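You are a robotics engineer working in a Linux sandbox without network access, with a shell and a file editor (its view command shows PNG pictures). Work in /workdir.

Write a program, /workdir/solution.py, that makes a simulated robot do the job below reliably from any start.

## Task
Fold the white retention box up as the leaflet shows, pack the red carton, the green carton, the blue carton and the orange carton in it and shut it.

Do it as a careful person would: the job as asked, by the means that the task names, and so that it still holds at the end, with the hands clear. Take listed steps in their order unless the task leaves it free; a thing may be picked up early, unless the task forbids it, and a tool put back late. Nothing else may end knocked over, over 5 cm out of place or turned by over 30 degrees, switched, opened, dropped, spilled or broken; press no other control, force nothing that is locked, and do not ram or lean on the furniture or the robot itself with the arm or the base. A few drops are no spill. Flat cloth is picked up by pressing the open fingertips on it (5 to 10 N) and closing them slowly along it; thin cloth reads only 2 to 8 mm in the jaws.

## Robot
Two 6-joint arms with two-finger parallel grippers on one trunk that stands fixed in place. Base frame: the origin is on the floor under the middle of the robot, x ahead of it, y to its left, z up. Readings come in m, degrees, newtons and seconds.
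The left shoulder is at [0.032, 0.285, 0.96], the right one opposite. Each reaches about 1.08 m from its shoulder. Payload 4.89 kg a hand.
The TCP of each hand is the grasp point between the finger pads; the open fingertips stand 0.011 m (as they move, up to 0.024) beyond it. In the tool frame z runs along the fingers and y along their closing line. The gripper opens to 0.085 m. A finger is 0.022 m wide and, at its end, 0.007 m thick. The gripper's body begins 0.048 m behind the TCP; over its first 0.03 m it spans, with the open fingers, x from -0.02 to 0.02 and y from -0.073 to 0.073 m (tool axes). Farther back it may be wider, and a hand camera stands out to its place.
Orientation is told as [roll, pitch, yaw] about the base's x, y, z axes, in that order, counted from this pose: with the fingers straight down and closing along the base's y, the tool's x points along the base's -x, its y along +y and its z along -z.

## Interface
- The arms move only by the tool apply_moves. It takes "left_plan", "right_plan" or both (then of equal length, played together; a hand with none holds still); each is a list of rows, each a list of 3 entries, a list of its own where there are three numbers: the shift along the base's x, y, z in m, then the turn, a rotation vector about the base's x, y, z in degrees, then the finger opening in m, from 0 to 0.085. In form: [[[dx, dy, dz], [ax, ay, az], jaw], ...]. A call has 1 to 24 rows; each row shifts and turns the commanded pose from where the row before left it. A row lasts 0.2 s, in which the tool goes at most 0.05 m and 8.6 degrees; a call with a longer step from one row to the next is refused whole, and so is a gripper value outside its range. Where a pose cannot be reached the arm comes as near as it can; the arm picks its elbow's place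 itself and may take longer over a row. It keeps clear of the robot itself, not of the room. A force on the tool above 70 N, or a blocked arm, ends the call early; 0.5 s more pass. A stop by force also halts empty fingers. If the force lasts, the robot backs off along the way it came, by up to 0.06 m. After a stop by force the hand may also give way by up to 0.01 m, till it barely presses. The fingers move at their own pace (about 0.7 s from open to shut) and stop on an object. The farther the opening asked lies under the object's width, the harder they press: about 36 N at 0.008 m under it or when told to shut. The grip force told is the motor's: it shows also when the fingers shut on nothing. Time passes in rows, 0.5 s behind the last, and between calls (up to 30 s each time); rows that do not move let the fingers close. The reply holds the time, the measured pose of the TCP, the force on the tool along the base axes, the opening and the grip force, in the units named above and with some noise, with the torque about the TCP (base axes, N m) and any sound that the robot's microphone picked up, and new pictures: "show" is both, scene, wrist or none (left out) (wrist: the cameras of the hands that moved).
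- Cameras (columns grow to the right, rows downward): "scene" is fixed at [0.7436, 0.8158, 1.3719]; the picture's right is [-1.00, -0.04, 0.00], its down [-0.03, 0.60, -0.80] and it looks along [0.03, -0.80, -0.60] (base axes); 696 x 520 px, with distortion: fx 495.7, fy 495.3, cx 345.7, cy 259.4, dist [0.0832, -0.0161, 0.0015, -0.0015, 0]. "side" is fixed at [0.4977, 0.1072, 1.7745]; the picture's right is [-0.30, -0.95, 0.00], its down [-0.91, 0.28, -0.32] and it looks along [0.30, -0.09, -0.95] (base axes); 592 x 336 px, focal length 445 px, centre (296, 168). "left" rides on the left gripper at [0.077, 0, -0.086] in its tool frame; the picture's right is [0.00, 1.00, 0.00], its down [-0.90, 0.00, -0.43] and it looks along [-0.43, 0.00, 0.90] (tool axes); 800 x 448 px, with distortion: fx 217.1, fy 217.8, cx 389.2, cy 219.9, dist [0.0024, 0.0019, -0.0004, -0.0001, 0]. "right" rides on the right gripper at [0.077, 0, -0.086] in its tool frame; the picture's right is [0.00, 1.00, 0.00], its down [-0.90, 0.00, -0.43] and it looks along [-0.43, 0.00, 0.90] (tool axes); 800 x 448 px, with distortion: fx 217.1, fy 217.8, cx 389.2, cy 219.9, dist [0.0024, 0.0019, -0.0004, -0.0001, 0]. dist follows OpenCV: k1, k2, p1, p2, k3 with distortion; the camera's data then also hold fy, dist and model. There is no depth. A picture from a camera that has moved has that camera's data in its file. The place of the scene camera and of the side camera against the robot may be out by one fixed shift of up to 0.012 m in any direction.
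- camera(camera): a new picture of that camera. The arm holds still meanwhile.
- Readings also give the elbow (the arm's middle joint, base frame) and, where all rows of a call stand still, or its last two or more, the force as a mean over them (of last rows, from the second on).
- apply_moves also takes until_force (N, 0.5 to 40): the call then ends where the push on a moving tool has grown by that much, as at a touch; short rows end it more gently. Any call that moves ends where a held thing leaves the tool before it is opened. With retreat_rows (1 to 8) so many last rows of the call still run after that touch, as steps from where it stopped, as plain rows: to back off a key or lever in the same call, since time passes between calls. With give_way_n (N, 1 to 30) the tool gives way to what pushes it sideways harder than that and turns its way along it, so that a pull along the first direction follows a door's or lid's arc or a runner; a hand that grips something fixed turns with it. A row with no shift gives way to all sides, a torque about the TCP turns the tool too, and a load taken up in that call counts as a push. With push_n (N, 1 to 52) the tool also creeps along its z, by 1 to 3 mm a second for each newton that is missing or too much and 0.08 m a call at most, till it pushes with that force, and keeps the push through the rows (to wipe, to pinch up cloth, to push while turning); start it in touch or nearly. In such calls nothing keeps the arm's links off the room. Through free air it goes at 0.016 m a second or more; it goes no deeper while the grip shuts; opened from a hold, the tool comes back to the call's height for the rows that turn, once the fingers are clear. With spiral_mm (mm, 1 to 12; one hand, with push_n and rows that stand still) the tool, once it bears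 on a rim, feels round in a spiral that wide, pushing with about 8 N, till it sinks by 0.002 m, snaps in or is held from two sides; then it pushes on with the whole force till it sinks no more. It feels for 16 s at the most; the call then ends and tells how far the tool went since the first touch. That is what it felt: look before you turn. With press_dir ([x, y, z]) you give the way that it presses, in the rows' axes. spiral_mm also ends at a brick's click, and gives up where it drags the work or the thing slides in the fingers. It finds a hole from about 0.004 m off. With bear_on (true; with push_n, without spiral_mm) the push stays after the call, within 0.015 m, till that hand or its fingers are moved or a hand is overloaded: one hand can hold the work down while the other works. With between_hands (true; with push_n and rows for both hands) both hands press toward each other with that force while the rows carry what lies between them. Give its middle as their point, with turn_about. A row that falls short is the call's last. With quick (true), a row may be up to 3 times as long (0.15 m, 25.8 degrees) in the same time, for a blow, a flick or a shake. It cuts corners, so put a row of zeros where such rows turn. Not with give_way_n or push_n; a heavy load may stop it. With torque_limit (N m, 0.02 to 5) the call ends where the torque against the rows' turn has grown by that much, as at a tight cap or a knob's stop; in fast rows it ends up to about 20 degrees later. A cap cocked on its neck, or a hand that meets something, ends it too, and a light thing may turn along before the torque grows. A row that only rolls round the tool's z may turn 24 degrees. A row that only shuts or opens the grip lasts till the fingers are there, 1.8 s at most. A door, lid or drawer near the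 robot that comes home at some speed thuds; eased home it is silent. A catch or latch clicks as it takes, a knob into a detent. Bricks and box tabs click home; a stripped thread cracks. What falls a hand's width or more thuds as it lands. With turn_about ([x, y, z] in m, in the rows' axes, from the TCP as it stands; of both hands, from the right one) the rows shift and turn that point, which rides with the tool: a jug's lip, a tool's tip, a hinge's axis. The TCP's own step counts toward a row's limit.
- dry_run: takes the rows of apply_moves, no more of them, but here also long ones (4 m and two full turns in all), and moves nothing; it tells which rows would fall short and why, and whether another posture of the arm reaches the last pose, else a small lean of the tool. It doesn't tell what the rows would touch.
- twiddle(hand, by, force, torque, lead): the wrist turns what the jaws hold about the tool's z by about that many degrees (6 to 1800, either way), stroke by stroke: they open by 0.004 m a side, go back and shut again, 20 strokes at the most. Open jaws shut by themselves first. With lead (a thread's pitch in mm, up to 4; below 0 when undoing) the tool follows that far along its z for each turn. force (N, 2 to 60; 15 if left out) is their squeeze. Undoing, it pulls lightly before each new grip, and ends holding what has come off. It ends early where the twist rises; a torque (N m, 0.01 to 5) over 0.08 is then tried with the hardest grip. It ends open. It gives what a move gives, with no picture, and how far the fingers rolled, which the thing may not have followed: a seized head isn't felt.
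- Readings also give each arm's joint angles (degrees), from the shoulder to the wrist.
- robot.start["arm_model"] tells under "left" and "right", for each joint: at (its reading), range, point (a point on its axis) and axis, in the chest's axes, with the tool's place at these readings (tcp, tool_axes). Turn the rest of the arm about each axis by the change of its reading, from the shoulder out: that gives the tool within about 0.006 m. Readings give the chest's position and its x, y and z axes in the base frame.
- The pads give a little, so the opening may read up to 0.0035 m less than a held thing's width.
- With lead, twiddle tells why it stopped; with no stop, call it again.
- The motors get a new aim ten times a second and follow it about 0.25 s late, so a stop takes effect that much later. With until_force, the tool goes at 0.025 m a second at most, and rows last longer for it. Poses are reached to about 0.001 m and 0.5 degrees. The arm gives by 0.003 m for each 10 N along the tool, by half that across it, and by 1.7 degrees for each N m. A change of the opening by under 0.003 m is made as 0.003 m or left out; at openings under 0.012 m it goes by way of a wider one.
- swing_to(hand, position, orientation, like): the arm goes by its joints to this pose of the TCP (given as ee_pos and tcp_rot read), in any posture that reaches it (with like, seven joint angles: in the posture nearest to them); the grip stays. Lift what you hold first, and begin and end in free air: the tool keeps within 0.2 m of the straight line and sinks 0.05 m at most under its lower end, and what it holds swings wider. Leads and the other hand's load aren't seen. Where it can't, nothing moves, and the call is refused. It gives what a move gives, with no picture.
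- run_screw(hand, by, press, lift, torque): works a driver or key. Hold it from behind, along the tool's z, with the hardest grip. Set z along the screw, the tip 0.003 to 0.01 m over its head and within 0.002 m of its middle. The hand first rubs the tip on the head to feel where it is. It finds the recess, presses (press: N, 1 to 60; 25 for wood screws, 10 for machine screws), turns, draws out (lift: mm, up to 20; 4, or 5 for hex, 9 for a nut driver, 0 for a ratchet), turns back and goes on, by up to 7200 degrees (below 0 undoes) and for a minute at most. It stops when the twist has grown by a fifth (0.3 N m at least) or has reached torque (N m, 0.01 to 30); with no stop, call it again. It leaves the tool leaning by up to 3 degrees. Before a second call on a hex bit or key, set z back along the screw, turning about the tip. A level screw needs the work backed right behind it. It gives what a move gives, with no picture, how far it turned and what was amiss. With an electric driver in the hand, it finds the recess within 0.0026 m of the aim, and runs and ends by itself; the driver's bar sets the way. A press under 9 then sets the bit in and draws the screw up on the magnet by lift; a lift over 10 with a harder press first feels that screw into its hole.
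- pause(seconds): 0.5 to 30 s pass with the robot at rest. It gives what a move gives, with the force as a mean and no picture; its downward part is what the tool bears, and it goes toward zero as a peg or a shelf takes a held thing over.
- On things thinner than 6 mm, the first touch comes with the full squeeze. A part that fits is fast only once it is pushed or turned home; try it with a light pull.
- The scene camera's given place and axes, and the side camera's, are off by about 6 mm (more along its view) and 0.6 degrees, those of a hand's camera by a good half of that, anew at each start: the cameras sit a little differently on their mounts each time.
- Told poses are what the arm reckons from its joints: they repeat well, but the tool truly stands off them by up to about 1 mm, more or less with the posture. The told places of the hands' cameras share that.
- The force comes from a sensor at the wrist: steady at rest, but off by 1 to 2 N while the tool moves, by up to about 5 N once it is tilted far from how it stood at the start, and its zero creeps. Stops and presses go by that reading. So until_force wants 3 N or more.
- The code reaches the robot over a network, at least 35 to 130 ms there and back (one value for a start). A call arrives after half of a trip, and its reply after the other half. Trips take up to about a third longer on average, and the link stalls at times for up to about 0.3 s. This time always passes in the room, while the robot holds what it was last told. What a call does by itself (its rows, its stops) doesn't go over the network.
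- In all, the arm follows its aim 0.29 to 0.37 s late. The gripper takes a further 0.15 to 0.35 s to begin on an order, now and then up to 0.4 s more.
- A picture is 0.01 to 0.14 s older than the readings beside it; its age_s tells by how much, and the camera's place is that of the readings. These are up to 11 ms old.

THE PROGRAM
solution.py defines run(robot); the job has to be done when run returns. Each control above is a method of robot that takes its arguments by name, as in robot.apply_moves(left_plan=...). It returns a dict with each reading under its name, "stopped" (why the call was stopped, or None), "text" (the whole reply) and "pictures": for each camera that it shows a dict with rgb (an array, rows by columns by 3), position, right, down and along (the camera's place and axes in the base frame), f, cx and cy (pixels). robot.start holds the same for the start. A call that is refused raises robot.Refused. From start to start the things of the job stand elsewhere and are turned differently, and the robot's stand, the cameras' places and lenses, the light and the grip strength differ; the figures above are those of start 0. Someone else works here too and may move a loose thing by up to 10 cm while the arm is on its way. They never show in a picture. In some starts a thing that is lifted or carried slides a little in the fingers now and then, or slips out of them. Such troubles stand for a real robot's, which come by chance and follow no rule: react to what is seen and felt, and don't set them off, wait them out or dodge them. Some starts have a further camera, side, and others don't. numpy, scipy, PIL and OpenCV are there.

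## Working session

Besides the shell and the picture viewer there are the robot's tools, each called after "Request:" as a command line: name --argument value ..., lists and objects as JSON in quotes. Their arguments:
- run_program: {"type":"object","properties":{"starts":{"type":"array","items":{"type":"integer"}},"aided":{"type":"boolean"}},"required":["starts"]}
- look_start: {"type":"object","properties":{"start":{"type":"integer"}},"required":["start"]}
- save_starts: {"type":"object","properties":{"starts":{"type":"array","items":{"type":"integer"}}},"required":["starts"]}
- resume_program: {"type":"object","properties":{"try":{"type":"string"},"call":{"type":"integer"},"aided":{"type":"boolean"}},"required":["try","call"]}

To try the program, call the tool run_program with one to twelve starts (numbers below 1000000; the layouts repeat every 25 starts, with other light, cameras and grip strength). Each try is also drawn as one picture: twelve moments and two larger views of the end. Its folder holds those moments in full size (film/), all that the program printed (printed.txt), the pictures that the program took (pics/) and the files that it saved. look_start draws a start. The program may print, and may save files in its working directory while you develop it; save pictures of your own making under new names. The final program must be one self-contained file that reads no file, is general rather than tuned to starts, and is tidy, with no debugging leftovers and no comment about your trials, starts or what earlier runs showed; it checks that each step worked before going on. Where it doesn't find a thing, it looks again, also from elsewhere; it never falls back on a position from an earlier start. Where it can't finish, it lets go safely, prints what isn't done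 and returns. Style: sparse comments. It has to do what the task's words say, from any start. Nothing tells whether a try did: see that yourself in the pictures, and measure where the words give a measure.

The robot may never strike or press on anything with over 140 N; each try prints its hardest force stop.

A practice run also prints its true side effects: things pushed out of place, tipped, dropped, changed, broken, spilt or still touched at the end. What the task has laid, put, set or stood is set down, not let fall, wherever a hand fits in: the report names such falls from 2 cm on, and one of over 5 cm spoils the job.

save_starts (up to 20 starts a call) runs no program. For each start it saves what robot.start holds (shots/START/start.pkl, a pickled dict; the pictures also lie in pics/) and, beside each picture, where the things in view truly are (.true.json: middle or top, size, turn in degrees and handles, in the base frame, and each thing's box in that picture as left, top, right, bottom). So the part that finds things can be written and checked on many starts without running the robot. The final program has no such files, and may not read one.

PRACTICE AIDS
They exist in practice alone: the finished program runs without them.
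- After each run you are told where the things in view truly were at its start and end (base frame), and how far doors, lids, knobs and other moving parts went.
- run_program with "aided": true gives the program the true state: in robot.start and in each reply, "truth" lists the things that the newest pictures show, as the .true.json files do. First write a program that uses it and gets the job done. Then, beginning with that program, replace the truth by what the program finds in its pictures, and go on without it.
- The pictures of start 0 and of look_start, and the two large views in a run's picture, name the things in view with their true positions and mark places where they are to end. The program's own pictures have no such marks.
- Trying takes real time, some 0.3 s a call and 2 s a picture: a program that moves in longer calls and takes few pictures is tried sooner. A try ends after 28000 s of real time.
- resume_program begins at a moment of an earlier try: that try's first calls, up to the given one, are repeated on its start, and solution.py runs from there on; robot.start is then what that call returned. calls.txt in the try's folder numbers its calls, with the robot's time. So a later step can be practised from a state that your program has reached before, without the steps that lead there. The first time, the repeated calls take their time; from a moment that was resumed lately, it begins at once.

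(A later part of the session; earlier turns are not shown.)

```bash
cd /workdir/src; cat 1_base.py 2_see.py
```

```text
"""Folds a retention box from its flat blank, packs four cartons in it and shuts it.

Lengths are in mm and angles in degrees. The scene is mirrored, if need be, so that the lid lies to the left: L is
the hand on the lid's side, F the hand on the front wall's side. In the box's frame x runs from the near side wall to
the far one and y from the front wall to the lid. Card springs back, so each crease is bent well past its angle.
"""
from collections import namedtuple
from functools import partial
from itertools import product

import cv2
import numpy as np
from scipy.optimize import least_squares
from scipy.spatial.transform import Rotation

TABLE = 740.0
L, F = 'left', 'right'
OUT = {L: 1, F: -1}
SIDE = {-1: 'near', 1: 'far'}
END = {-1: 'front', 1: 'back'}
UP = np.array([0.0, 0.0, 1.0])
FINGERS_DOWN = np.diag([-1.0, 1.0, -1.0])

Pose = namedtuple('Pose', 'p R jaw')


class Halt(Exception):
    """The job cannot go on."""


class Blocked(Halt):
    """A move fell short."""


class Slipped(Halt):
    """A carton left the fingers."""


# Geometry

def sin(a):
    return np.sin(np.radians(a))


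def cos(a):
    return np.cos(np.radians(a))


def vec(*v):
    return np.array(v, float)


def norm(v):
    return np.linalg.norm(v, axis=-1)


def heading(v):
    return np.degrees(np.arctan2(v[1], v[0]))


def turn(*v):
    return Rotation.from_rotvec(np.radians(v)).as_matrix()


def between(a, b):
    """The shift and the rotation vector that lead from one pose to another."""
    return b.p - a.p, np.degrees(Rotation.from_matrix(b.R @ a.R.T).as_rotvec())


def graded(n, *keys):
    """n rows of figures that pass through the keys, evenly spaced in the first figure."""
    keys = np.array(keys, float)
    first = np.linspace(keys[0, 0], keys[-1, 0], n)
    return np.stack([np.interp(first, keys[:, 0], column) for column in keys.T], 1)


def chain(pose, n, *keys):
    """n poses from each key to the next."""
    return [pose(*k) for a, b in zip(keys, keys[1:]) for k in np.linspace(a, b, n + 1)[1:]]


def tool(camera=180, lean_x=0, lean_y=0):
    """Fingers down, the camera on the side of that heading, the wrist leaning toward x and y."""
    return turn(-lean_y, lean_x, 0) @ turn(0, 0, camera - 180) @ FINGERS_DOWN


def finger_length(jaw):
    """How far the fingertips stand beyond the TCP."""
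    return 11 + 57.2 * (np.sqrt(1 - ((jaw / 2 - 5) / 57.2) ** 2) - 0.755)


def tip_at(p, R, jaw=0, corner=(0, 0)):
    return Pose(p - R @ [*corner, finger_length(jaw)], R, jaw)


def posture(hand, pose):
    """How far the arm stretches for a pose, and the roll of its last joint."""
    flip = np.diag([1.0, OUT[hand], 1.0])
    R = flip @ pose.R @ flip
    wrist = flip @ pose.p - 242 * R[:, 2] - [60, 420, 960]
    plane = turn(0, 0, -heading(wrist) - np.degrees(np.arcsin(min(1, 134 / norm(wrist[:2])))))
    wrist, R = plane @ wrist, plane @ R @ FINGERS_DOWN
    pitch = heading(R[[2, 0], 2])
    return np.hypot(wrist[0] - 100 * cos(pitch), wrist[2] + 100 * sin(pitch)), heading(R[1, [1, 0]])


def reachable(hand, *poses):
    return all(stretch < 800 and abs(roll) < 160 for stretch, roll in (posture(hand, p) for p in poses))


# Seeing

def rectangle(x0, x1, y0, y1):
    return [(x0, y0), (x1, y0), (x1, y1), (x0, y1)]


def symmetric(*half):
    return [*half] + [(-x, y) for x, y in half[::-1]]


Panel = namedtuple('Panel', 'parent crease outward outline')
Edges = namedtuple('Edges', 'index face points normals signed')


def die_cut():
    inner = symmetric((88.3, -136.4), (85.5, -186.6), (67, -186.6), (65, -189.8), (36, -189.8), (34, -186.6))
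    ear = np.array([(94.5, 73.2), (142.5, 73.2), (142.5, 112.5), (132.5, 132.4), (94.5, 132.4)])
    wing = np.array([(87, 136), (95.8, 138), (104.7, 143.7), (113.3, 153), (121.5, 165.3), (129.4, 181),
                     (131.7, 190), (131.7, 248.5), (87, 266)])
    panels = {
        'base': Panel(None, None, None, rectangle(-91.4, 91.4, -76.5, 76.5)),
        'front': Panel('base', (0, -76.5), (0, -1), rectangle(-92, 92, -129.6, -76.5)),
        'top': Panel('front', (0, -129.6), (0, -1), rectangle(-88.5, 88.5, -136.4, -129.6)),
        'inner': Panel('top', (0, -136.4), (0, -1), inner),
        'back': Panel('base', (0, 76.5), (0, 1), rectangle(-91.4, 91.4, 76.5, 129.7)),
        'lid': Panel('back', (0, 129.7), (0, 1), rectangle(-87, 87, 129.7, 272.7)),
        'flap': Panel('lid', (0, 272.7), (0, 1), symmetric((82.5, 272.7), (70.7, 317.5))),
    }
    for sx, side in SIDE.items():
        panels[side] = Panel('base', (sx * 91.4, 0), (sx, 0), rectangle(sx * 91.4, sx * 144.4, -73.2, 73.2))
        panels[f'{side} wing'] = Panel('lid', (sx * 87, 0), (sx, 0), wing * [sx, 1])
        for sy, end in END.items():
            panels[f'{side} {end} ear'] = Panel(side, (0, sy * 73.2), (0, sy), ear * [sx, sy])
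    return panels


class Blank:
    """The jointed card. Its state is x, y, yaw and then the angle of each crease."""

    def __init__(self):
        self.panels = die_cut()
        self.names = list(self.panels)
        self.slot = {name: 3 + i for i, name in enumerate(self.names[1:])}
        self.map = np.full((1300, 1300), 255, np.uint8)
        samples = []
        for k, panel in enumerate(self.panels.values()):
            outline = np.array(panel.outline, float)
            if cv2.contourArea(outline.astype('f4'), True) < 0:
                outline = outline[::-1]
            cv2.fillPoly(self.map, [np.round(2 * outline + 650).astype('i4')], k)
            for a, side in zip(outline, np.roll(outline, -1, 0) - outline):
                n = int(norm(side) / 4)
                samples += [(k, *a + side * (i + 0.5) / n, 0, *side / norm(side), 0) for i in range(n)]
        samples = np.array(samples)
        self.owner, self.point, self.tangent = samples[:, 0].astype(int), samples[:, 1:4], samples[:, 4:]
        self.neighbour = self.label(self.point + 1.2 * np.cross(self.tangent, UP))

    def label(self, q):
        i = np.clip(2 * q[..., :2] + 650.5, 0, 1299).astype(int)
        return self.map[i[..., 1], i[..., 0]]

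    def branch(self, names):
        """Which outline samples move with these creases."""
        names = list(names)
        for name, panel in self.panels.items():
            if panel.parent in names:
                names.append(name)
        return np.isin(self.owner, [self.names.index(name) for name in names])

    def frames(self, state):
        hinged = list(self.panels.values())[1:]
        axes = np.array([(p.outward[1], -p.outward[0], 0) for p in hinged])
        R, t = [turn(0, 0, state[2])], [vec(state[0], state[1], TABLE + 1.5)]
        for panel, bend in zip(hinged, Rotation.from_rotvec(axes * np.radians(state[3:, None])).as_matrix()):
            k = self.names.index(panel.parent)
            R.append(R[k] @ bend)
            t.append(t[k] + (R[k] - R[-1]) @ vec(*panel.crease, 0))
        return np.array(R), np.array(t)

    def points(self, frames, index, face):
        R, t = (a[self.owner[index]] for a in frames)
        return np.einsum('nij,nj->ni', R, self.point[index] + np.outer(face, 1.5 * UP)) + t

    def edges(self, state, view, which=True):
        """The borders that a view shows. Where signed, the picture darkens along the normal."""
        R, t = frames = self.frames(state)
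        eye = np.einsum('kij,ki->kj', R, view.position - t)
        faces, cut = np.sign(eye[:, 2]), self.neighbour == 255
        index = np.flatnonzero(which & (cut | (faces[self.owner] != faces[self.neighbour * ~cut])))
        axes, face, cut = R[self.owner[index]], faces[self.owner[index]], cut[index]
        shown, reverse = self.points(frames, index, face), self.points(frames, index, -face)
        u = view.project(shown)
        along = view.project(shown + np.einsum('nij,nj->ni', axes, self.tangent[index])) - u
        normals = along[:, ::-1] * [-1, 1] * (view.handed * face / (norm(along) + 1e-9))[:, None]
        # A cut edge shows as a dark band with a border on either side.
        band = ((view.project(reverse) - u) * normals).sum(1) * cut
        signed = (band > 0.5) | cut & (axes[:, 2, 2] > 0.97)
        keep = norm(along) > 0.25 * view.K[0, 0] / norm(shown - view.position)
        pairs = (index, index), (face, -face), (shown, reverse), (normals, -normals), (signed, signed)
        edges = Edges(*(np.concatenate([a[keep], b[keep & (band > 1.5)]]) for a, b in pairs))
        local = np.einsum('kij,kni->knj', R, edges.points - t[:, None])
        share = local[..., 2] / (local[..., 2] - eye[:, None, 2] + 1e-9)
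        crossed = self.label(local + share[..., None] * (eye[:, None] - local)) == np.arange(len(R))[:, None]
        hidden = (crossed & (share < 1) & (share * norm(edges.points - view.position) > 2)).any(0)
        keep = ~hidden & view.sample(view.clear, view.project(edges.points))
        return Edges(*(a[keep] for a in edges))


BLANK = Blank()


class View:
    """A picture, freed of distortion, with its camera in the working frame."""

    def __init__(self, name, picture, mirror, mount):
        self.name, self.handed, self.slopes = name, np.linalg.det(mirror), {}
        self.K = np.array([[picture['f'], 0, picture['cx']], [0, picture.get('fy', picture['f']), picture['cy']], UP])
        self.rgb = cv2.undistort(np.asarray(picture['rgb'], 'f4'), self.K, vec(*picture.get('dist', np.zeros(5))))
        self.told_position = mirror @ picture['position'] * 1000
        self.told_axes = np.array([picture['right'], picture['down'], picture['along']]) @ mirror
        self.correct(mount)
        grey = self.rgb[..., :2].mean(2)
        self.white = np.percentile(grey, 90)
        self.grey = grey / self.white
        dark = (cv2.blur(self.rgb.max(2), (3, 3)) < 0.3 * self.white).astype('u1')
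        robot = np.pad(cv2.morphologyEx(dark, cv2.MORPH_OPEN, np.ones((9, 9), 'u1'))[3:-3, 3:-3], 3, constant_values=1)
        self.clear = cv2.dilate(robot, np.ones((11, 11), 'u1')) == 0
        self.tint = np.median((self.rgb + 1)[self.clear] / (grey + 1)[self.clear, None], axis=0)

    def correct(self, mount):
        self.position = self.told_position + mount[:3] @ self.told_axes
        self.axes = turn(*mount[3:]) @ self.told_axes

    def project(self, points):
        q = (points - self.position) @ (self.K @ self.axes).T
        return q[..., :2] / np.maximum(q[..., 2:], 1e-3)

    def ground(self, u, z):
        ray = np.linalg.solve(self.K @ self.axes, [*u, 1])
        return self.position + ray * (z - self.position[2]) / min(ray[2], -1e-6)

    @staticmethod
    def sample(image, u):
        rows, columns = image.shape[:2]
        return image[np.clip(u[..., 1] + 0.5, 0, rows - 1).astype(int),
                     np.clip(u[..., 0] + 0.5, 0, columns - 1).astype(int)]

    def slope(self, blur):
        """How steeply the picture darkens, in units of the faintest edge that counts."""
        if blur not in self.slopes:
            smooth = cv2.GaussianBlur(self.grey, (0, 0), blur)
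            self.slopes[blur] = np.dstack(np.gradient(smooth)[::-1]) * float(-np.hypot(blur, 1) / 0.03)
        return self.slopes[blur]

    def agreement(self, edges, blur, shift=0):
        u = self.project(edges.points + shift)
        slope = self.sample(self.slope(blur), u)
        across = (slope * edges.normals).sum(-1)
        across = np.where(edges.signed, across, abs(across))
        score = np.clip(across / 1.5, 0, 1) * (across / (norm(slope) + 1e-6)) ** 4 - 0.3
        return (score * self.sample(self.clear, u)).sum(-1)

    def match(self, edges, reach):
        """Whether each border is found within reach along its normal, and where."""
        if not len(edges.index):
            return np.zeros(0, bool), np.zeros((0, 2))
        u, normals, offsets = self.project(edges.points), edges.normals, np.arange(-reach - 0.5, reach + 0.6, 0.5)
        line = (u[:, None] + offsets[:, None] * normals[:, None]).astype('f4')
        slope = cv2.remap(self.slope(0.8), line[..., 0], line[..., 1], cv2.INTER_CUBIC)
        across = (slope * normals[:, None]).sum(2)
        across = np.where(edges.signed[:, None], across, abs(across))
        inner = across[:, 1:-1]
        peak = (inner > 1) & (inner >= across[:, 2:]) & (inner > across[:, :-2])
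        peak &= ((across > 0.8 * norm(slope)) & self.sample(self.clear, line))[:, 1:-1]
        rows, best = np.arange(len(u)), np.where(peak, inner.clip(0, 3) - 2 * abs(offsets[1:-1]) / reach, -9).argmax(1)
        a, b, c = (across[rows, best + k] for k in range(3))
        offset = offsets[best + 1] + 0.25 * (a - c) / np.minimum(a - 2 * b + c, -1e-6)
        return peak[rows, best], u + normals * offset[:, None]


def support(state, views, which=True):
    """The share of the expected borders that the pictures bear out."""
    found = np.concatenate([view.match(BLANK.edges(state, view, which), 1.5)[0] for view in views])
    return found.sum() / (len(found) + 20)


def refine(state, views, creases=0.0, which=True, reaches=(8, 6, 4, 3, 2), mounts=None):
    """Fits the state, and the mounts if given, to the pictures; creases is how far each angle may be off."""
    n, mounts = len(state), mounts or {}

    def misses(z, matches):
        for view in views:
            if view.name in mounts:
                view.correct(z[n:].reshape(-1, 6)[list(mounts).index(view.name)])
        frames = BLANK.frames(z[:n])
        return np.concatenate([((view.project(BLANK.points(frames, e.index, e.face)) - u) * e.normals).sum(1)[found]
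                               for view, e, found, u in matches])

    z = prior = np.concatenate([state, *mounts.values()])
    spread = np.r_[10, 10, 3, np.zeros(n - 3) + creases, np.tile([3, 3, 3, 0.4, 0.4, 0.4], len(mounts))]
    free, belief = np.eye(len(z))[spread > 0], np.diag(spread[spread > 0] ** -2.0)
    for reach in reaches:
        expected = [BLANK.edges(z[:n], view, which) for view in views]
        matches = [(view, e, *view.match(e, reach)) for view, e in zip(views, expected)]
        miss = misses(z, matches)
        J = np.transpose([misses(z + 0.01 * step, matches) - miss for step in free]) / 0.01
        change = np.zeros(len(free))
        for _ in range(6):
            weighted = J.T * 0.5 / (1 + ((miss + J @ change) / (0.25 * reach)) ** 2)
            change = -np.linalg.solve(weighted @ J + belief, weighted @ miss + belief @ free @ (z - prior))
        z = z + change @ free
        misses(z, matches)
    mounts.update(zip(list(mounts), z[n:].reshape(-1, 6)))
    return z[:n]


def locate(state, views, span, yaws, step, which=True):
    """Searches a grid of places around the state for the card as it is folded."""
    grid = np.array(list(product(*[np.arange(-r, r + 1, step) for r in span], [0.0])))
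    places = []
    for yaw in yaws:
        trial, score = state.copy(), 0
        trial[2] += yaw
        for view in views:
            edges = BLANK.edges(trial, view, which)
            k = max(1, len(edges.index) // 90)
            score += k * view.agreement(Edges(*(a[::k] for a in edges)), 0.35 * step, grid[:, None])
        trial[:2] += grid[score.argmax(), :2]
        places.append((score.max(), trial))
    places.sort(key=lambda place: -place[0])
    return max((refine(trial, views, which=which) for _, trial in places[:5]), key=lambda s: support(s, views, which))


def scan(state, views, names, which):
    """Tries the angles of one crease, or of two at once."""
    slots = [BLANK.slot[name] for name in names]
    span, step = (150, 1.5) if len(names) == 1 else (45, 2.5)
    least = -50 if names[0].endswith('ear') else -5
    trials = []
    for angles in product(*[np.arange(max(a - span, least), min(a + span, 115), step) for a in state[slots]]):
        trials.append(state.copy())
        trials[-1][slots] = angles
    return max(trials, key=lambda s: sum(view.agreement(BLANK.edges(s, view, which), 1.2) for view in views)
               - 0.05 * abs(s - state).sum())


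def track(state, views, bent):
    """The card's new state, or None; bent names the creases whose angles are in doubt."""
    steady = ~BLANK.branch(bent)
    fit = refine(state, views, which=steady)
    for span, yaws, step in ((16, range(-6, 7, 2), 4), (120, range(-32, 33, 4), 8)):
        if support(fit, views, steady) < 0.62:
            fit = max(fit, locate(state, views, (span, span), yaws, step, steady),
                      key=lambda s: support(s, views, steady))
    if support(fit, views, steady) < 0.45:
        return None
    waiting = [name for name in BLANK.names if name in bent]
    while waiting:
        names = waiting[:2] if waiting[:2] in (['front', 'top'], ['back', 'lid']) else waiting[:1]
        waiting = waiting[len(names):]
        fit = scan(fit, views, names, BLANK.branch(names) & ~BLANK.branch(waiting))
    return refine(fit, views, [4 if name in bent else 0.3 for name in BLANK.slot], reaches=(4, 3, 2))


def table_edge(view):
    """Where the table's front edge lies in x, or None."""
    x, y = np.meshgrid(np.arange(480, 720.0), view.position[1] + np.arange(-300, 301, 6), indexing='ij')
    u = view.project(np.dstack([x, y, np.full_like(x, TABLE)]))
    strip = np.where(view.sample(view.clear, u)[..., None], view.sample(view.rgb, u), np.nan)
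    steps = norm(np.ma.median(np.ma.masked_invalid(strip[6:] - strip[:-6]), axis=1).filled(0))
    steps *= np.isfinite(strip[6:] + strip[:-6])[..., 0].mean(1) > 0.5
    weights = np.maximum(steps - steps.max() / 2, 0) * (abs(np.arange(len(steps)) - steps.argmax()) < 8)
    return np.average(x[3:-3, 0], weights=weights) if steps.max() > 8 else None


HUES = {'red': (358, 11), 'green': (143, 30), 'blue': (230, 18), 'orange': (24, 11)}
STANCES = [(vec(66, 36, 21), 0), (vec(66, 21, 36), 0.7), (vec(36, 21, 66), 0.7)]
CORNERS = np.array(list(product((-0.5, 0.5), repeat=3)))
FAN = np.array([cos(np.arange(0, 360, 15)), sin(np.arange(0, 360, 15))])


class Carton(namedtuple('Carton', 'p yaw size misfit')):
    def corners(self):
        return self.p + CORNERS * self.size @ turn(0, 0, -self.yaw)

    def distance(self, points):
        outside = abs((points - self.p) @ turn(0, 0, self.yaw)) - self.size / 2
        return norm(np.maximum(outside[:, :2], 0)).min()


def patches(view, colour):
    """The pixels of each patch of a carton's colour."""
    hue, saturation, value = cv2.split(cv2.cvtColor(view.rgb / view.tint, cv2.COLOR_RGB2HSV))
    middle, width = HUES[colour]
    off = abs((hue - middle + 180) % 360 - 180)
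    strong = (off < width) & (saturation > 0.5) & (value > 0.2 * view.white)
    faint = (off < width + 5) & (saturation > 0.25) & (value > 0.15 * view.white)
    _, labels = cv2.connectedComponents(cv2.dilate(faint.astype('u1'), np.ones((5, 5), 'u1')))
    return [np.argwhere(faint & (labels == k))[:, ::-1] for k in np.flatnonzero(np.bincount(labels[strong]) > 25)]


def fit_carton(view, pixels, size, doubt):
    """The block on the table whose outline best wraps the pixels."""
    reach = (pixels @ FAN).max(0)
    x, y, z = middle = view.ground(pixels.mean(0), TABLE + size[2] / 2)
    scale = abs((middle - view.position) @ view.axes[2]) / view.K[0, 0]

    def gaps(q):
        return (view.project(Carton(vec(q[0], q[1], z), q[2], size, 0).corners()) @ FAN).max(0) - reach

    fit = least_squares(gaps, min(([x, y, a] for a in range(0, 180, 12)), key=lambda q: np.var(gaps(q))), max_nfev=12)
    return Carton(vec(*fit.x[:2], z), fit.x[2], size, scale * (np.sqrt(np.mean(fit.fun ** 2)) + doubt))


def find_carton(views, colour, edge):
    fits = []
    for view in views:
        for pixels in patches(view, colour):
            x, y, _ = view.ground(pixels.mean(0), TABLE + 10)
            if edge - 20 < x < edge + 650 and abs(y) < 640:
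                fits += [fit_carton(view, pixels, *stance) for stance in STANCES]
    return min((fit for fit in fits if fit.misfit < 8), key=lambda fit: fit.misfit, default=None)
```

```bash
cd /workdir/src; cat 3_bot.py 4_fold.py
```

```text
# The robot

class Bot:
    """Both arms and what is known of the scene, in the working frame."""

    def __init__(self, robot):
        self.robot, self.reading, self.heard = robot, robot.start, ''
        self.mounts = {name: np.zeros(6) for name in (L, F)}
        self.state, self.bent, self.cartons, self.edge = np.zeros(3 + len(BLANK.slot)), set(), {}, None
        self.face(1)

    def face(self, side):
        self.side, self.mirror = side, np.diag([1.0, side, 1.0])
        self.real = {L: L, F: F} if side > 0 else {L: F, F: L}
        self.jaw = {h: min(85, self.width(h)) for h in (L, F)}

    def note(self, reply):
        self.reading = {**self.reading, **reply}
        self.heard += str(reply.get('heard', ''))
        return reply

    def width(self, hand):
        return self.reading[self.real[hand] + '_width'] * 1000

    def pose(self, hand):
        name = self.real[hand]
        R = Rotation.from_euler('xyz', self.reading[name + '_tcp_rot'], degrees=True).as_matrix() @ FINGERS_DOWN
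        return Pose(self.mirror @ self.reading[name + '_ee_pos'] * 1000, self.mirror @ R @ self.mirror, self.jaw[hand])

    @property
    def origin(self):
        return vec(*self.state[:2], TABLE)

    @property
    def axes(self):
        return turn(0, 0, self.state[2])

    def angle(self, name):
        return self.state[BLANK.slot[name]]

    def local(self, p):
        return (p - self.origin) @ self.axes

    def tip(self, hand):
        p, R, _ = self.pose(hand)
        return self.local(p + R[:, 2] * finger_length(self.width(hand)))

    def at(self, p, R, jaw=0, corner=(0, 0)):
        """The pose that puts the fingertips, or a corner of them, at a point of the box's frame."""
        return tip_at(self.origin + self.axes @ p, self.axes @ R, jaw, corner)

    def touching(self, p, normal, R):
        return self.at(p + normal * (abs(normal @ R[:, :2]) @ [11, 7]), R)

    def shifted(self, pose, shift):
        return pose._replace(p=pose.p + self.axes @ shift)

    def by(self, hand, shift=(0, 0, 0), jaw=None):
        pose = self.shifted(self.pose(hand), shift)
        return pose if jaw is None else pose._replace(jaw=jaw)

    def risen(self, hand, height):
        return self.by(hand, UP * max(0, height - self.tip(hand)[2]))

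    def via(self, hand, goal):
        """The way to a pose, with a pose between where the last joint has to go the long way round."""
        here = self.pose(hand)
        roll = posture(hand, goal)[1] - posture(hand, here)[1]
        halfway = Pose((here.p + goal.p) / 2, here.R @ turn(0, 0, -OUT[hand] * roll / 2), goal.jaw)
        return [halfway, goal] if abs(roll) > 130 else [goal]

    def stages(self, paths, step, twist):
        """The paths in short, simultaneous stages."""
        here, stages = {h: self.pose(h) for h in paths}, []
        for i in range(max(map(len, paths.values()))):
            goal = {h: path[min(i, len(path) - 1)] for h, path in paths.items()}
            moves = {h: between(here[h], goal[h]) for h in paths}
            n = max(1, *(np.ceil(max(norm(d) / step, norm(w) / twist) - 1e-6) for d, w in moves.values()))
            stages += [{h: Pose(here[h].p + d * t, turn(*w * t) @ here[h].R, goal[h].jaw) for h, (d, w) in moves.items()}
                       for t in np.arange(1, n + 1) / n]
            here = goal
        return stages

    def plans(self, stages):
        """The rows of one call, and how many of the stages they cover."""
        here, rows, done = {h: self.pose(h) for h in stages[0]}, [], 0
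        while done < len(stages) and len(rows) < 24:
            moves = {h: between(here[h], goal) for h, goal in stages[done].items()}
            n = max(1, *(max(norm(d) / 49, norm(w) / 8.55) for d, w in moves.values()))
            rows.append({})
            for h, (d, w) in moves.items():
                self.jaw[h] = stages[done][h].jaw
                here[h] = Pose(here[h].p + d / n, turn(*w / n) @ here[h].R, self.jaw[h])
                rows[-1][h] = [(self.mirror @ d / n / 1000).round(7).tolist(),
                               (self.side * self.mirror @ w / n).round(4).tolist(), float(self.jaw[h]) / 1000]
            done += n == 1
        return {self.real[h] + '_plan': [row[h] for row in rows] for h in here}, done

    def go(self, paths, step=45, twist=8.4, still=0, holding=False, **options):
        """Moves each hand through its poses; False if a touch that was asked for ends the move."""
        stages = self.stages(paths, step, twist)
        stages += stages[-1:] * still
        while stages:
            plans, done = self.plans(stages)
            reply = self.note(self.robot.apply_moves(**plans, **options))
            stopped = reply['stopped'] or ''
            if holding and any(self.width(h) < self.jaw[h] + 4 for h in paths):
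                raise Slipped('a carton slipped out of the fingers')
            if 'left the tool' in stopped:
                done = int(stopped.split('row')[1].split()[0]) - 1
            elif 'as much' in stopped:
                return False
            elif stopped or any('reach' in key for key in reply):
                raise Blocked(stopped or 'a pose is out of reach')
            stages = stages[done:]
        return True

    def move(self, hand, *poses, **options):
        return self.go({hand: poses}, **options)

    def feel(self, hand, *poses, force=10, step=5):
        """Goes slowly where nothing should be in the way."""
        if not self.move(hand, *poses, step=step, until_force=force):
            raise Blocked('something is in the way of the fingers')

    def press(self, hand, force, still=3, **options):
        self.move(hand, self.by(hand), still=still, push_n=force, press_dir=[0, 0, -1], **options)

    def dwell(self, seconds):
        self.note(self.robot.pause(seconds=seconds))

    def rest(self, *hands, lean=0, y=330):
        self.go({h: [self.risen(h, 130)] for h in hands})
        self.go({h: self.via(h, Pose(vec(720, OUT[h] * y, TABLE + 270), tool(180, -lean), 0)) for h in hands}, still=2)

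    def shoot(self, *cameras):
        names = [self.real.get(camera, camera) for camera in cameras]
        return {name: self.note(self.robot.camera(camera=name))['pictures'][name] for name in names}

    def views(self, pictures):
        return [View(name, picture, self.mirror, self.mounts.get(name, np.zeros(6))) for name, picture in pictures.items()]

    def assume(self, angles):
        for name, angle in angles.items():
            self.state[BLANK.slot[name]] = angle
        self.bent -= set(angles)

    def expect(self, angles):
        """Notes where creases should now rest; the next look measures them."""
        self.assume(angles)
        self.bent |= set(angles)

    def look(self, *hands):
        """Finds the box again in the pictures of these hands."""
        views = self.views(self.shoot(*hands))
        state = track(self.state, views, self.bent)
        if state is None:
            raise Blocked('the box is not in sight')
        self.state, self.bent = state, set()
        return views


# Looking round

def survey(b):
    """Finds the table's edge and the flat blank, and mirrors the scene if the lid lies to the right."""
    for y in (330, 220, 440):
        b.rest(L, F, y=y)
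        pictures = b.shoot(L, F)
        views = b.views(pictures)
        edges = [table_edge(view) for view in views]
        if None in edges or np.ptp(edges) > 15:
            continue
        b.edge = np.mean(edges)
        b.state[:3] = b.edge + 200, 0, 0
        b.state = locate(b.state, views, (150, 300), range(0, 360, 4), 10)
        if support(b.state, views) > 0.4:
            if cos(b.state[2]) < 0:
                b.face(-1)
                b.state[1:3] = -b.state[1], 180 - b.state[2]
            b.state[2] = (b.state[2] + 180) % 360 - 180
            return b.views(pictures)
    raise Halt('the blank was not found')


def viewpoint(b, hand):
    spot = vec(0, -110, 130) if hand == F else vec(0, 160, 235 if b.angle('back') > 8 else 130)
    poses = [b.at(spot, tool(180, -lean, 8 * OUT[hand])) for lean in range(0, 41, 8)]
    return next((pose for pose in poses if reachable(hand, pose)), poses[-1])


def inspect(b, *hands):
    """Looks at the box from above."""
    goals = {h: viewpoint(b, h) for h in hands}
    b.go({h: [b.risen(h, b.local(goal.p)[2] - 30)] for h, goal in goals.items()})
    b.go({h: b.via(h, goal) for h, goal in goals.items()}, still=2)
    return b.look(*hands)


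def overview(b):
    try:
        return inspect(b, L, F)
    except Blocked:
        b.rest(L, F, y=250)
        b.look(L, F)
        return inspect(b, L, F)


def calibrate(b, survey_views):
    """Fits the hand cameras' mounts to several views of the flat blank."""
    views = overview(b)
    for camera, lean, x, y, z in ((90, 25, 0, 130, 110), (130, 0, 40, 140, 150)):
        b.go({h: [b.at(vec(x, 30 + out * y, z), tool(out * camera, 0, out * lean))] for h, out in OUT.items()}, still=2)
        views += b.views(b.shoot(L, F))
    b.state = refine(b.state, views, 0.5, reaches=(8, 6, 4, 3, 2, 2, 1.5), mounts=b.mounts)
    if support(b.state, views) < 0.7:
        raise Halt('the blank does not match its outline')
    for view in survey_views:
        view.correct(b.mounts[view.name])
    b.edge = np.mean([table_edge(view) or b.edge for view in survey_views])
    overview(b)


# Placing the box with its near side over the table's edge, where a finger gets under it

def work_place(b):
    return vec(max(b.edge + 53, 618), -20, 0)


def slide(b, hands, slack=0):
    """Takes the hands along as if they were fixed to the box on its way to the work place."""
    grips = {h: (b.local(b.pose(h).p), b.axes.T @ b.pose(h).R) for h in hands}
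    paths = {h: [] for h in hands}
    for place in np.linspace(b.state[:3], work_place(b) - [slack, 0, 0], 7)[1:]:
        b.state[:3] = place
        for h, (p, R) in grips.items():
            paths[h].append(Pose(b.origin + b.axes @ p, b.axes @ R, b.jaw[h]))
    b.go(paths, step=14, twist=3, still=1)


def notches(b):
    """For each hand, the fingertips' pose in one of two opposite notches of the flat blank."""
    def notch(hand, sx, lean, out, z):
        p, way = ((100.3, -140.7), (11, -11)) if hand == F else ((120.5, 140.7), (19, 8))
        x, y = p + out * vec(*way)
        return b.at(vec(sx * x - 11, y, z), tool(180, -lean * (sx > 0)), corner=(11, 0))

    for lean in range(0, 37, 6):
        pairs = [{h: partial(notch, h, sx * OUT[h], lean) for h in (F, L)} for sx in SIDE]
        pairs = [pair for pair in pairs if all(reachable(h, pose(1, 0), pose(1, 130)) for h, pose in pair.items())]
        if pairs:
            return min(pairs, key=lambda pair: max(pose(1, 0).p[0] for pose in pair.values()))
    raise Halt('the blank is out of reach')


def slide_flat(b):
    b.go({h: b.via(h, pose(1, 130)) for h, pose in notches(b).items()}, still=2)
    b.look(L, F)
    pair = notches(b)
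    b.go({h: [pose(1, 60), pose(1, 6)] for h, pose in pair.items()})
    depth = {}
    for h, pose in pair.items():
        b.move(h, pose(1, -3.5), step=1.2, until_force=4)
        depth[h] = b.pose(h).p[2] - pose(1, 0).p[2]
        if depth[h] > 0.7:
            raise Blocked('a finger came down on the blank')
    b.go({h: [pose(0, depth[h])] for h, pose in pair.items()}, step=8)
    slide(b, pair, slack=4)
    b.go({h: [pose(0.4, 0), pose(0.6, 60)] for h, pose in pair.items()})


def slide_by_wall(b, sx):
    def pose(z, jaw):
        return b.at(vec(sx * (91.4 + 35 * cos(b.angle(SIDE[sx]))), -15, z), tool(-90), jaw)

    b.move(F, *b.via(F, pose(110, 40)), pose(62, 40), still=2)
    b.feel(F, pose(30, 40))
    b.move(F, pose(30, 2), still=2)
    slide(b, [F])
    b.move(F, b.by(F, jaw=30), still=2)
    b.move(F, pose(100, 30))


def withdraw(b):
    """Frees both hands after a move that went wrong."""
    b.go({h: [b.by(h, jaw=b.width(h) + 18 if 1 < b.jaw[h] < 60 else None)] for h in (L, F)}, still=2)
    b.go({h: [b.by(h, -60 * b.axes.T @ b.pose(h).R[:, 2])] for h in (L, F)}, step=15)


def attempt(b, act, *arguments):
    """Does one step, frees the hands if it goes wrong, and looks at the outcome."""
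    try:
        act(b, *arguments)
    except Blocked:
        withdraw(b)
    return overview(b)


def place(b, margin):
    for _ in range(6):
        if (abs(b.state[:3] - work_place(b)) < [margin, 2.5 * margin, margin / 2]).all():
            return
        upright = [sx for sx, side in SIDE.items() if b.angle(side) > 55]
        attempt(b, partial(slide_by_wall, sx=upright[-1]) if upright else slide_flat)
    raise Halt("the box did not come to the table's edge")


# Folding

def fold(b, act, least, margin=15):
    """Repeats a step on the creases that rest under their least angle."""
    for tries in range(3):
        short = [name for name in least if b.angle(name) < least[name]]
        if not short:
            return
        place(b, margin)
        attempt(b, act, short, tries)
    for name in least:
        if b.angle(name) < least[name] - 5:
            raise Halt(f'the {name} panel does not stay folded')


def hold(b, hand, x, y, R, force=35):
    """Pins the card to the table; the other hand then looks where it has settled."""
    b.move(hand, *b.via(hand, b.at(vec(x, y, 100), R)), b.at(vec(x, y, 68), R))
    b.feel(hand, b.at(vec(x, y, 14), R))
    b.press(hand, force, bear_on=True)
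    b.look(F if hand == L else L)


def unhold(b, hand):
    b.move(hand, b.by(hand, 20 * UP), b.by(hand, vec(0, 30 * OUT[hand], 90)))


def crack_far_side(b, _, tries):
    """Pins the far side and tilts the rest of the blank, so that this side stands off the table afterwards."""
    R, top = tool(180, -40, -8), 42 + 4 * tries

    def pose(a, out=0):
        return b.at(vec(91.4 - 235.8 * cos(a) - out, -25, 235.8 * sin(a)) + 20 * R[:, 2], R, corner=(-11, 0))

    hold(b, L, 112, 10, tool(90, 0, 10), force=25)
    b.expect({'far': 15})
    b.move(F, b.at(vec(-120, -130, 110), tool(180, 0, -10)), b.shifted(pose(0, 27), 70 * UP), pose(-1, 27), pose(-1))
    b.move(F, *map(pose, np.linspace(0, top, 8)), still=2)
    b.dwell(1.5)
    b.move(F, *map(pose, np.linspace(top, 16, 4)[1:]))
    b.move(L, b.by(L, 40 * UP))
    b.move(F, pose(8), pose(-1), pose(-1, 35), b.shifted(pose(0, 35), 80 * UP))


def raise_side(b, sx, top):
    def beside(r, z, lean):
        return b.at(vec(sx * (91.4 + r), -25, z), tool(180, sx * lean, -8), corner=(sx * 11, 0))

    def against(a, lean, depth):
        slope = max(a, 90 - lean)
        return beside(53 * cos(a) + 1.5 * sin(a) - depth * cos(slope),
                      1.5 + 53 * sin(a) - 1.5 * cos(a) - depth * sin(slope), lean)

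    side = SIDE[sx]
    if b.angle(side) > 60:
        first = [(b.angle(side) - 12, 12, 12)]
    else:
        first = [(-8, 40, 14), (60, 25, 12)] if sx < 0 else [(20, 8, 15), (55, 8, 12)]
    path = [against(*k) for k in graded(22, *first, (110, 12, 12), (140, 5, 12), (top, 5, 12))]
    passing = b.at(vec(sx * 120, -130, 110), tool(180, 0, -10))
    b.expect({side: 90, f'{side} front ear': -35, f'{side} back ear': -35})
    b.move(F, passing, b.shifted(path[0], vec(sx * 25, 0, 85)), b.shifted(path[0], vec(sx * 20, 0, 0)))
    b.move(F, *path, still=2)
    b.dwell(3)
    b.move(F, against(130, 8, 12), against(110, 10, 12), against(80, 10, 12), beside(40, 90, 5), passing)


def raise_sides(b, short, tries):
    hold(b, L, 0, 30, tool(90, 0, 30))
    for sx, side in SIDE.items():
        if side in short:
            raise_side(b, sx, 160 + 2 * tries)
    unhold(b, L)


def fork(b, hand, pose, start, top, rest, seconds):
    """Turns a panel that lies between the almost shut fingers past its angle, and brings it back."""
    b.move(hand, pose(start, 6), still=2)
    b.move(hand, *[pose(a, 6, lead=6) for a in np.linspace(start, top, 2 + int(top - start) // 8)[1:]], still=2)
    b.dwell(seconds)
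    b.move(hand, *[pose(a, 6, lead=lead) for a, lead in graded(9, (top, 6), (rest, 0))[1:]], pose(rest, 25), still=2)


def fold_ear(b, hand, sx, top):
    sy = OUT[hand]
    name = f'{SIDE[sx]} {END[sy]} ear'
    start = b.angle(name)

    def pose(a, jaw, z=33, lead=0):
        return b.at(vec(sx * (91.4 - 45 * sin(a)), sy * (73.2 + 45 * cos(a)), z),
                    tool(90 * sy + sx * sy * (a + lead) + 180 * (sx < 0)), jaw)

    b.expect({name: 88, SIDE[sx]: 87})
    b.move(hand, *b.via(hand, pose(start, 45, 90)), pose(start, 45), still=2)
    fork(b, hand, pose, start, top, 90, 3)
    b.move(hand, pose(90, 25, 90))


def fold_ears(b, short, tries):
    hand, helper = (F, L) if 'front' in short[0] else (L, F)
    if helper == L:
        hold(b, L, 0, 30, tool(90, 0, 30))
    else:
        hold(b, F, -20, -15, tool(-90, -8, -27))
    for name in short:
        fold_ear(b, hand, -1 if 'near' in name else 1, 154 + 2 * tries)
    unhold(b, helper)


def lift(b, hand, r, x, top):
    """Raises the front or the back wall with a finger that reaches under it from beyond the table's edge."""
    sy, R = OUT[hand], tool(180, -55)
    x = min(x, b.local(vec(b.edge, b.origin[1] + sy * (76.5 + r), 0))[0] - 19)

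    def pose(a, out=0):
        p = vec(x - out, sy * (76.5 + r * cos(a) + 1.5 * sin(a)), 1.5 + r * sin(a) - 1.5 * cos(a))
        return b.at(p + 18 * R[:, 2], R, corner=(-11, -7 * sy))

    b.move(hand, b.at(vec(-150, sy * (50 + r), b.tip(hand)[2]), tool(180, -30, 10 * sy)),
           b.shifted(pose(0, 32), 60 * UP), pose(-2, 32), pose(-2))
    b.move(hand, *map(pose, np.linspace(0, top, 14)), still=2)
    b.dwell(2)
    b.move(hand, *map(pose, np.linspace(top, 0.4 * top, 5)[1:]), pose(0.4 * top, 36))


def sweep(b):
    """Rolls the wall top and the inner wall over the upright front wall, and lets them spring back."""
    def pose(wall, top, inner, r, lean, gap=0):
        angles = np.cumsum([wall, top, inner])
        normal = vec(0, -sin(angles[2]), -cos(angles[2]))
        p = vec(-30, -76.5 - cos(angles) @ [53.1, 6.8, r], 1.5 + sin(angles) @ [53.1, 6.8, r])
        return b.touching(p + normal * (1.5 + gap), normal, tool(180, 0, -lean))

    b.expect({'front': 52, 'top': 44})
    b.assume({'inner': 31})
    b.move(F, b.at(vec(-60, -215, 130), tool(180, -10, -25)), b.at(vec(-70, -215, 70), tool(180, -20, -35)),
           pose(40, 0, 0, 39, 56, 12), pose(44, 0, 0, 39, 56))
    b.move(F, *chain(pose, 6, (44, 0, 0, 39, 56), (90, 0, 0, 32, 42)), still=1)
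    b.move(F, *chain(pose, 8, (90, 0, 0, 32, 42), (90, 50, 8, 11, 26)), still=1)
    b.move(F, *chain(pose, 6, (90, 50, 8, 11, 26), (90, 97, 12, 13, 5)), still=1)
    b.dwell(1.5)
    b.move(F, *chain(pose, 4, (90, 97, 12, 13, 5), (90, 97, 14, 26, 5), (90, 97, 42, 38, 5)), still=1)
    b.dwell(1.5)
    b.move(F, *chain(pose, 7, (90, 97, 42, 38, 5), (53, 56, 20, 34, 30)), pose(53, 56, 20, 34, 30, 15))


def tuck(b):
    """One finger keeps the front wall upright while the other closes the inner wall down against it."""
    def pose(y, z, lean, gap, jaw=None):
        straddle = b.at(vec(-30, y, z), tool(180, 0, -lean), gap, (0, -gap / 2))
        return straddle if jaw is None else straddle._replace(jaw=jaw)

    b.move(F, b.at(vec(-30, -115, 125), tool(180, 0, -35), 85), still=3)
    b.look(F)
    if b.angle('top') + b.angle('inner') < 50:
        raise Blocked('the inner wall is not bent enough')
    b.expect({'front': 88, 'top': 75})
    b.move(F, pose(-140, 70, 35, 85), pose(-118, 36, 35, 85))
    b.move(F, pose(-78, 40, 35, 85), step=8, still=1)
    for z, lean, gap in ((36, 35, 62.3), (31.2, 29.5, 60.3), (27.6, 24, 56.2), (24.8, 18.5, 50.5), (22.6, 13.3, 43.5),
                         (20.8, 8.8, 35.6), (20, 4.6, 27.3), (17, 0, 21)):
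        b.move(F, pose(-78, z, lean, gap), step=10, still=1)
    b.move(F, *[pose(-78, z, 0, gap, jaw) for z, gap, jaw in graded(8, (17.5, 20, 12), (23, 10, 0))], still=1)
    b.move(F, pose(-78, 17, 0, 10, 0), step=2, still=1)
    pinched = b.width(F)
    b.move(F, b.by(F, jaw=max(30, pinched + 15)), still=2)
    b.move(F, b.by(F, 70 * UP))
    if not 6 < pinched < 14:
        raise Blocked('the inner wall did not go down')


def seat(b):
    """Presses on the wall top until both tabs are in their slots."""
    for x in (-10, 20, -30):
        b.move(F, b.at(vec(x, -73, 85), tool()), still=3)
        b.move(F, b.at(vec(x, -73, 62), tool()))
        b.press(F, 40, still=4)
        height = b.tip(F)[2]
        b.move(F, b.by(F, 40 * UP))
        if b.heard.count('click') >= 2:
            break
    else:
        if height > 55.5:
            raise Blocked('the tabs did not click home')
    b.assume({'front': 90, 'top': 94, 'inner': 86, 'near': 90, 'far': 90, 'near front ear': 90, 'far front ear': 90})


def fold_front(b, *_):
    hold(b, L, 28, 18, tool(90, 5, 25))
    if b.angle('front') < 38:
        b.expect({'front': 48})
        lift(b, F, 88, -86, 88)
        inspect(b, F)
        if b.angle('front') < 38:
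            raise Blocked('the front wall did not rise')
    if b.angle('front') < 80:
        sweep(b)
    tuck(b)
    seat(b)
    b.expect({'front': 90})
    unhold(b, L)


def hold_for_lid(b):
    hold(b, F, 10, -10, tool(-90, 0, -18))


def raise_back(b, *_):
    """Swings the back wall upright; it springs back to about a third of that."""
    hold_for_lid(b)
    b.expect({'back': 37, 'lid': 8})
    if b.angle('flap') < 20:
        lift(b, L, 215, -78, 92)
    else:
        lift(b, L, 170, -88.5, 92)
    b.move(L, b.by(L, vec(-30, 15, 70)))
    unhold(b, F)


class Lid:
    """The lid's frame: x as in the box, u along it from its hinge, n out of its inner face."""

    def __init__(self, b, back, lid):
        self.b, self.axes = b, turn(back + lid - 90, 0, 0)
        self.hinge = vec(0, 76.5 + 53.2 * cos(back), 1.5 + 53.2 * sin(back))

    def point(self, x, u, n):
        return self.hinge + self.axes @ vec(x, -n, u)

    def at(self, x, u, n, R, jaw=0):
        return self.b.at(self.point(x, u, n), self.axes @ R, jaw)


def fork_wing(b, lid, sx):
    def pose(a, jaw, u=106, lead=0):
        return lid.at(sx * (87 + 33 * cos(a)), u, 33 * sin(a), tool(180 - sx * (a + lead), 0, -12 * sin(a)), jaw)

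    start = b.angle(f'{SIDE[sx]} wing')
    b.expect({f'{SIDE[sx]} wing': 59})
    b.move(L, lid.at(0, 240, 20, tool()), pose(start, 70, 215), still=2)
    b.move(L, pose(start, 70))
    fork(b, L, pose, start, 105, 60, 1.5)
    b.move(L, pose(60, 25, 215))


def fork_flap(b, lid, top):
    def pose(a, jaw, out=0, lead=0):
        r = 24 + out * cos(30)
        return lid.at(-25 - out * sin(30), 143 + r * cos(a), r * sin(a), turn(a + lead, 0, 0) @ tool(180, -30), jaw)

    start = b.angle('flap')
    b.expect({'flap': 58})
    b.move(L, lid.at(0, 240, 20, tool()), pose(start, 60, 45), still=2)
    b.move(L, pose(start, 60))
    fork(b, L, pose, start, top, 60, 1.5)
    b.move(L, pose(60, 25, 45))


def fork_lid_parts(b, short, tries):
    hold_for_lid(b)
    lid = Lid(b, b.angle('back'), b.angle('lid'))
    b.expect({name: b.angle(name) for name in ('back', 'lid')})
    for sx, side in SIDE.items():
        if f'{side} wing' in short:
            fork_wing(b, lid, sx)
    if 'flap' in short:
        fork_flap(b, lid, 105 + 4 * tries)
    unhold(b, F)


def press_wing(b, sx, top):
    """Leans a wing inward, lays the lid on the table by it and presses it almost flat."""
    back, lid = b.angle('back'), b.angle('lid')

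    def pose(raised, x, n, lean):
        return b.at(Lid(b, raised * back, raised * lid).point(sx * x, 85, n), tool(180, sx * lean), corner=(sx * 11, 0))

    def on_wing(a):
        return pose(0, 87 + 33.7 * cos(a) + 1.5 * sin(a), 33.7 * sin(a) - 1.5 * cos(a), 5)

    b.expect({f'{SIDE[sx]} wing': 87, 'back': 25, 'lid': 5})
    b.move(L, pose(1, 130, 100, 8), pose(1, 130, 20, 8))
    b.move(L, pose(1, 108, 20, 8), pose(1, 80, 30, 8), step=8, still=1)
    b.move(L, *[pose(raised, 80, 30, 8) for raised in np.linspace(1, 0, 7)[1:]], still=1)
    b.move(L, *map(on_wing, np.linspace(112, top, 7)), still=2)
    b.dwell(3)
    b.move(L, *map(on_wing, np.linspace(top, 110, 5)[1:]),
           pose(0.4, 82, 30, 8), pose(0.4, 115, 30, 8), pose(0.4, 115, 110, 8))


def press_wings(b, short, tries):
    hold_for_lid(b)
    for name in short:
        if b.bent:
            inspect(b, L)
        press_wing(b, -1 if 'near' in name else 1, 157 + 2 * tries)
    unhold(b, F)
```

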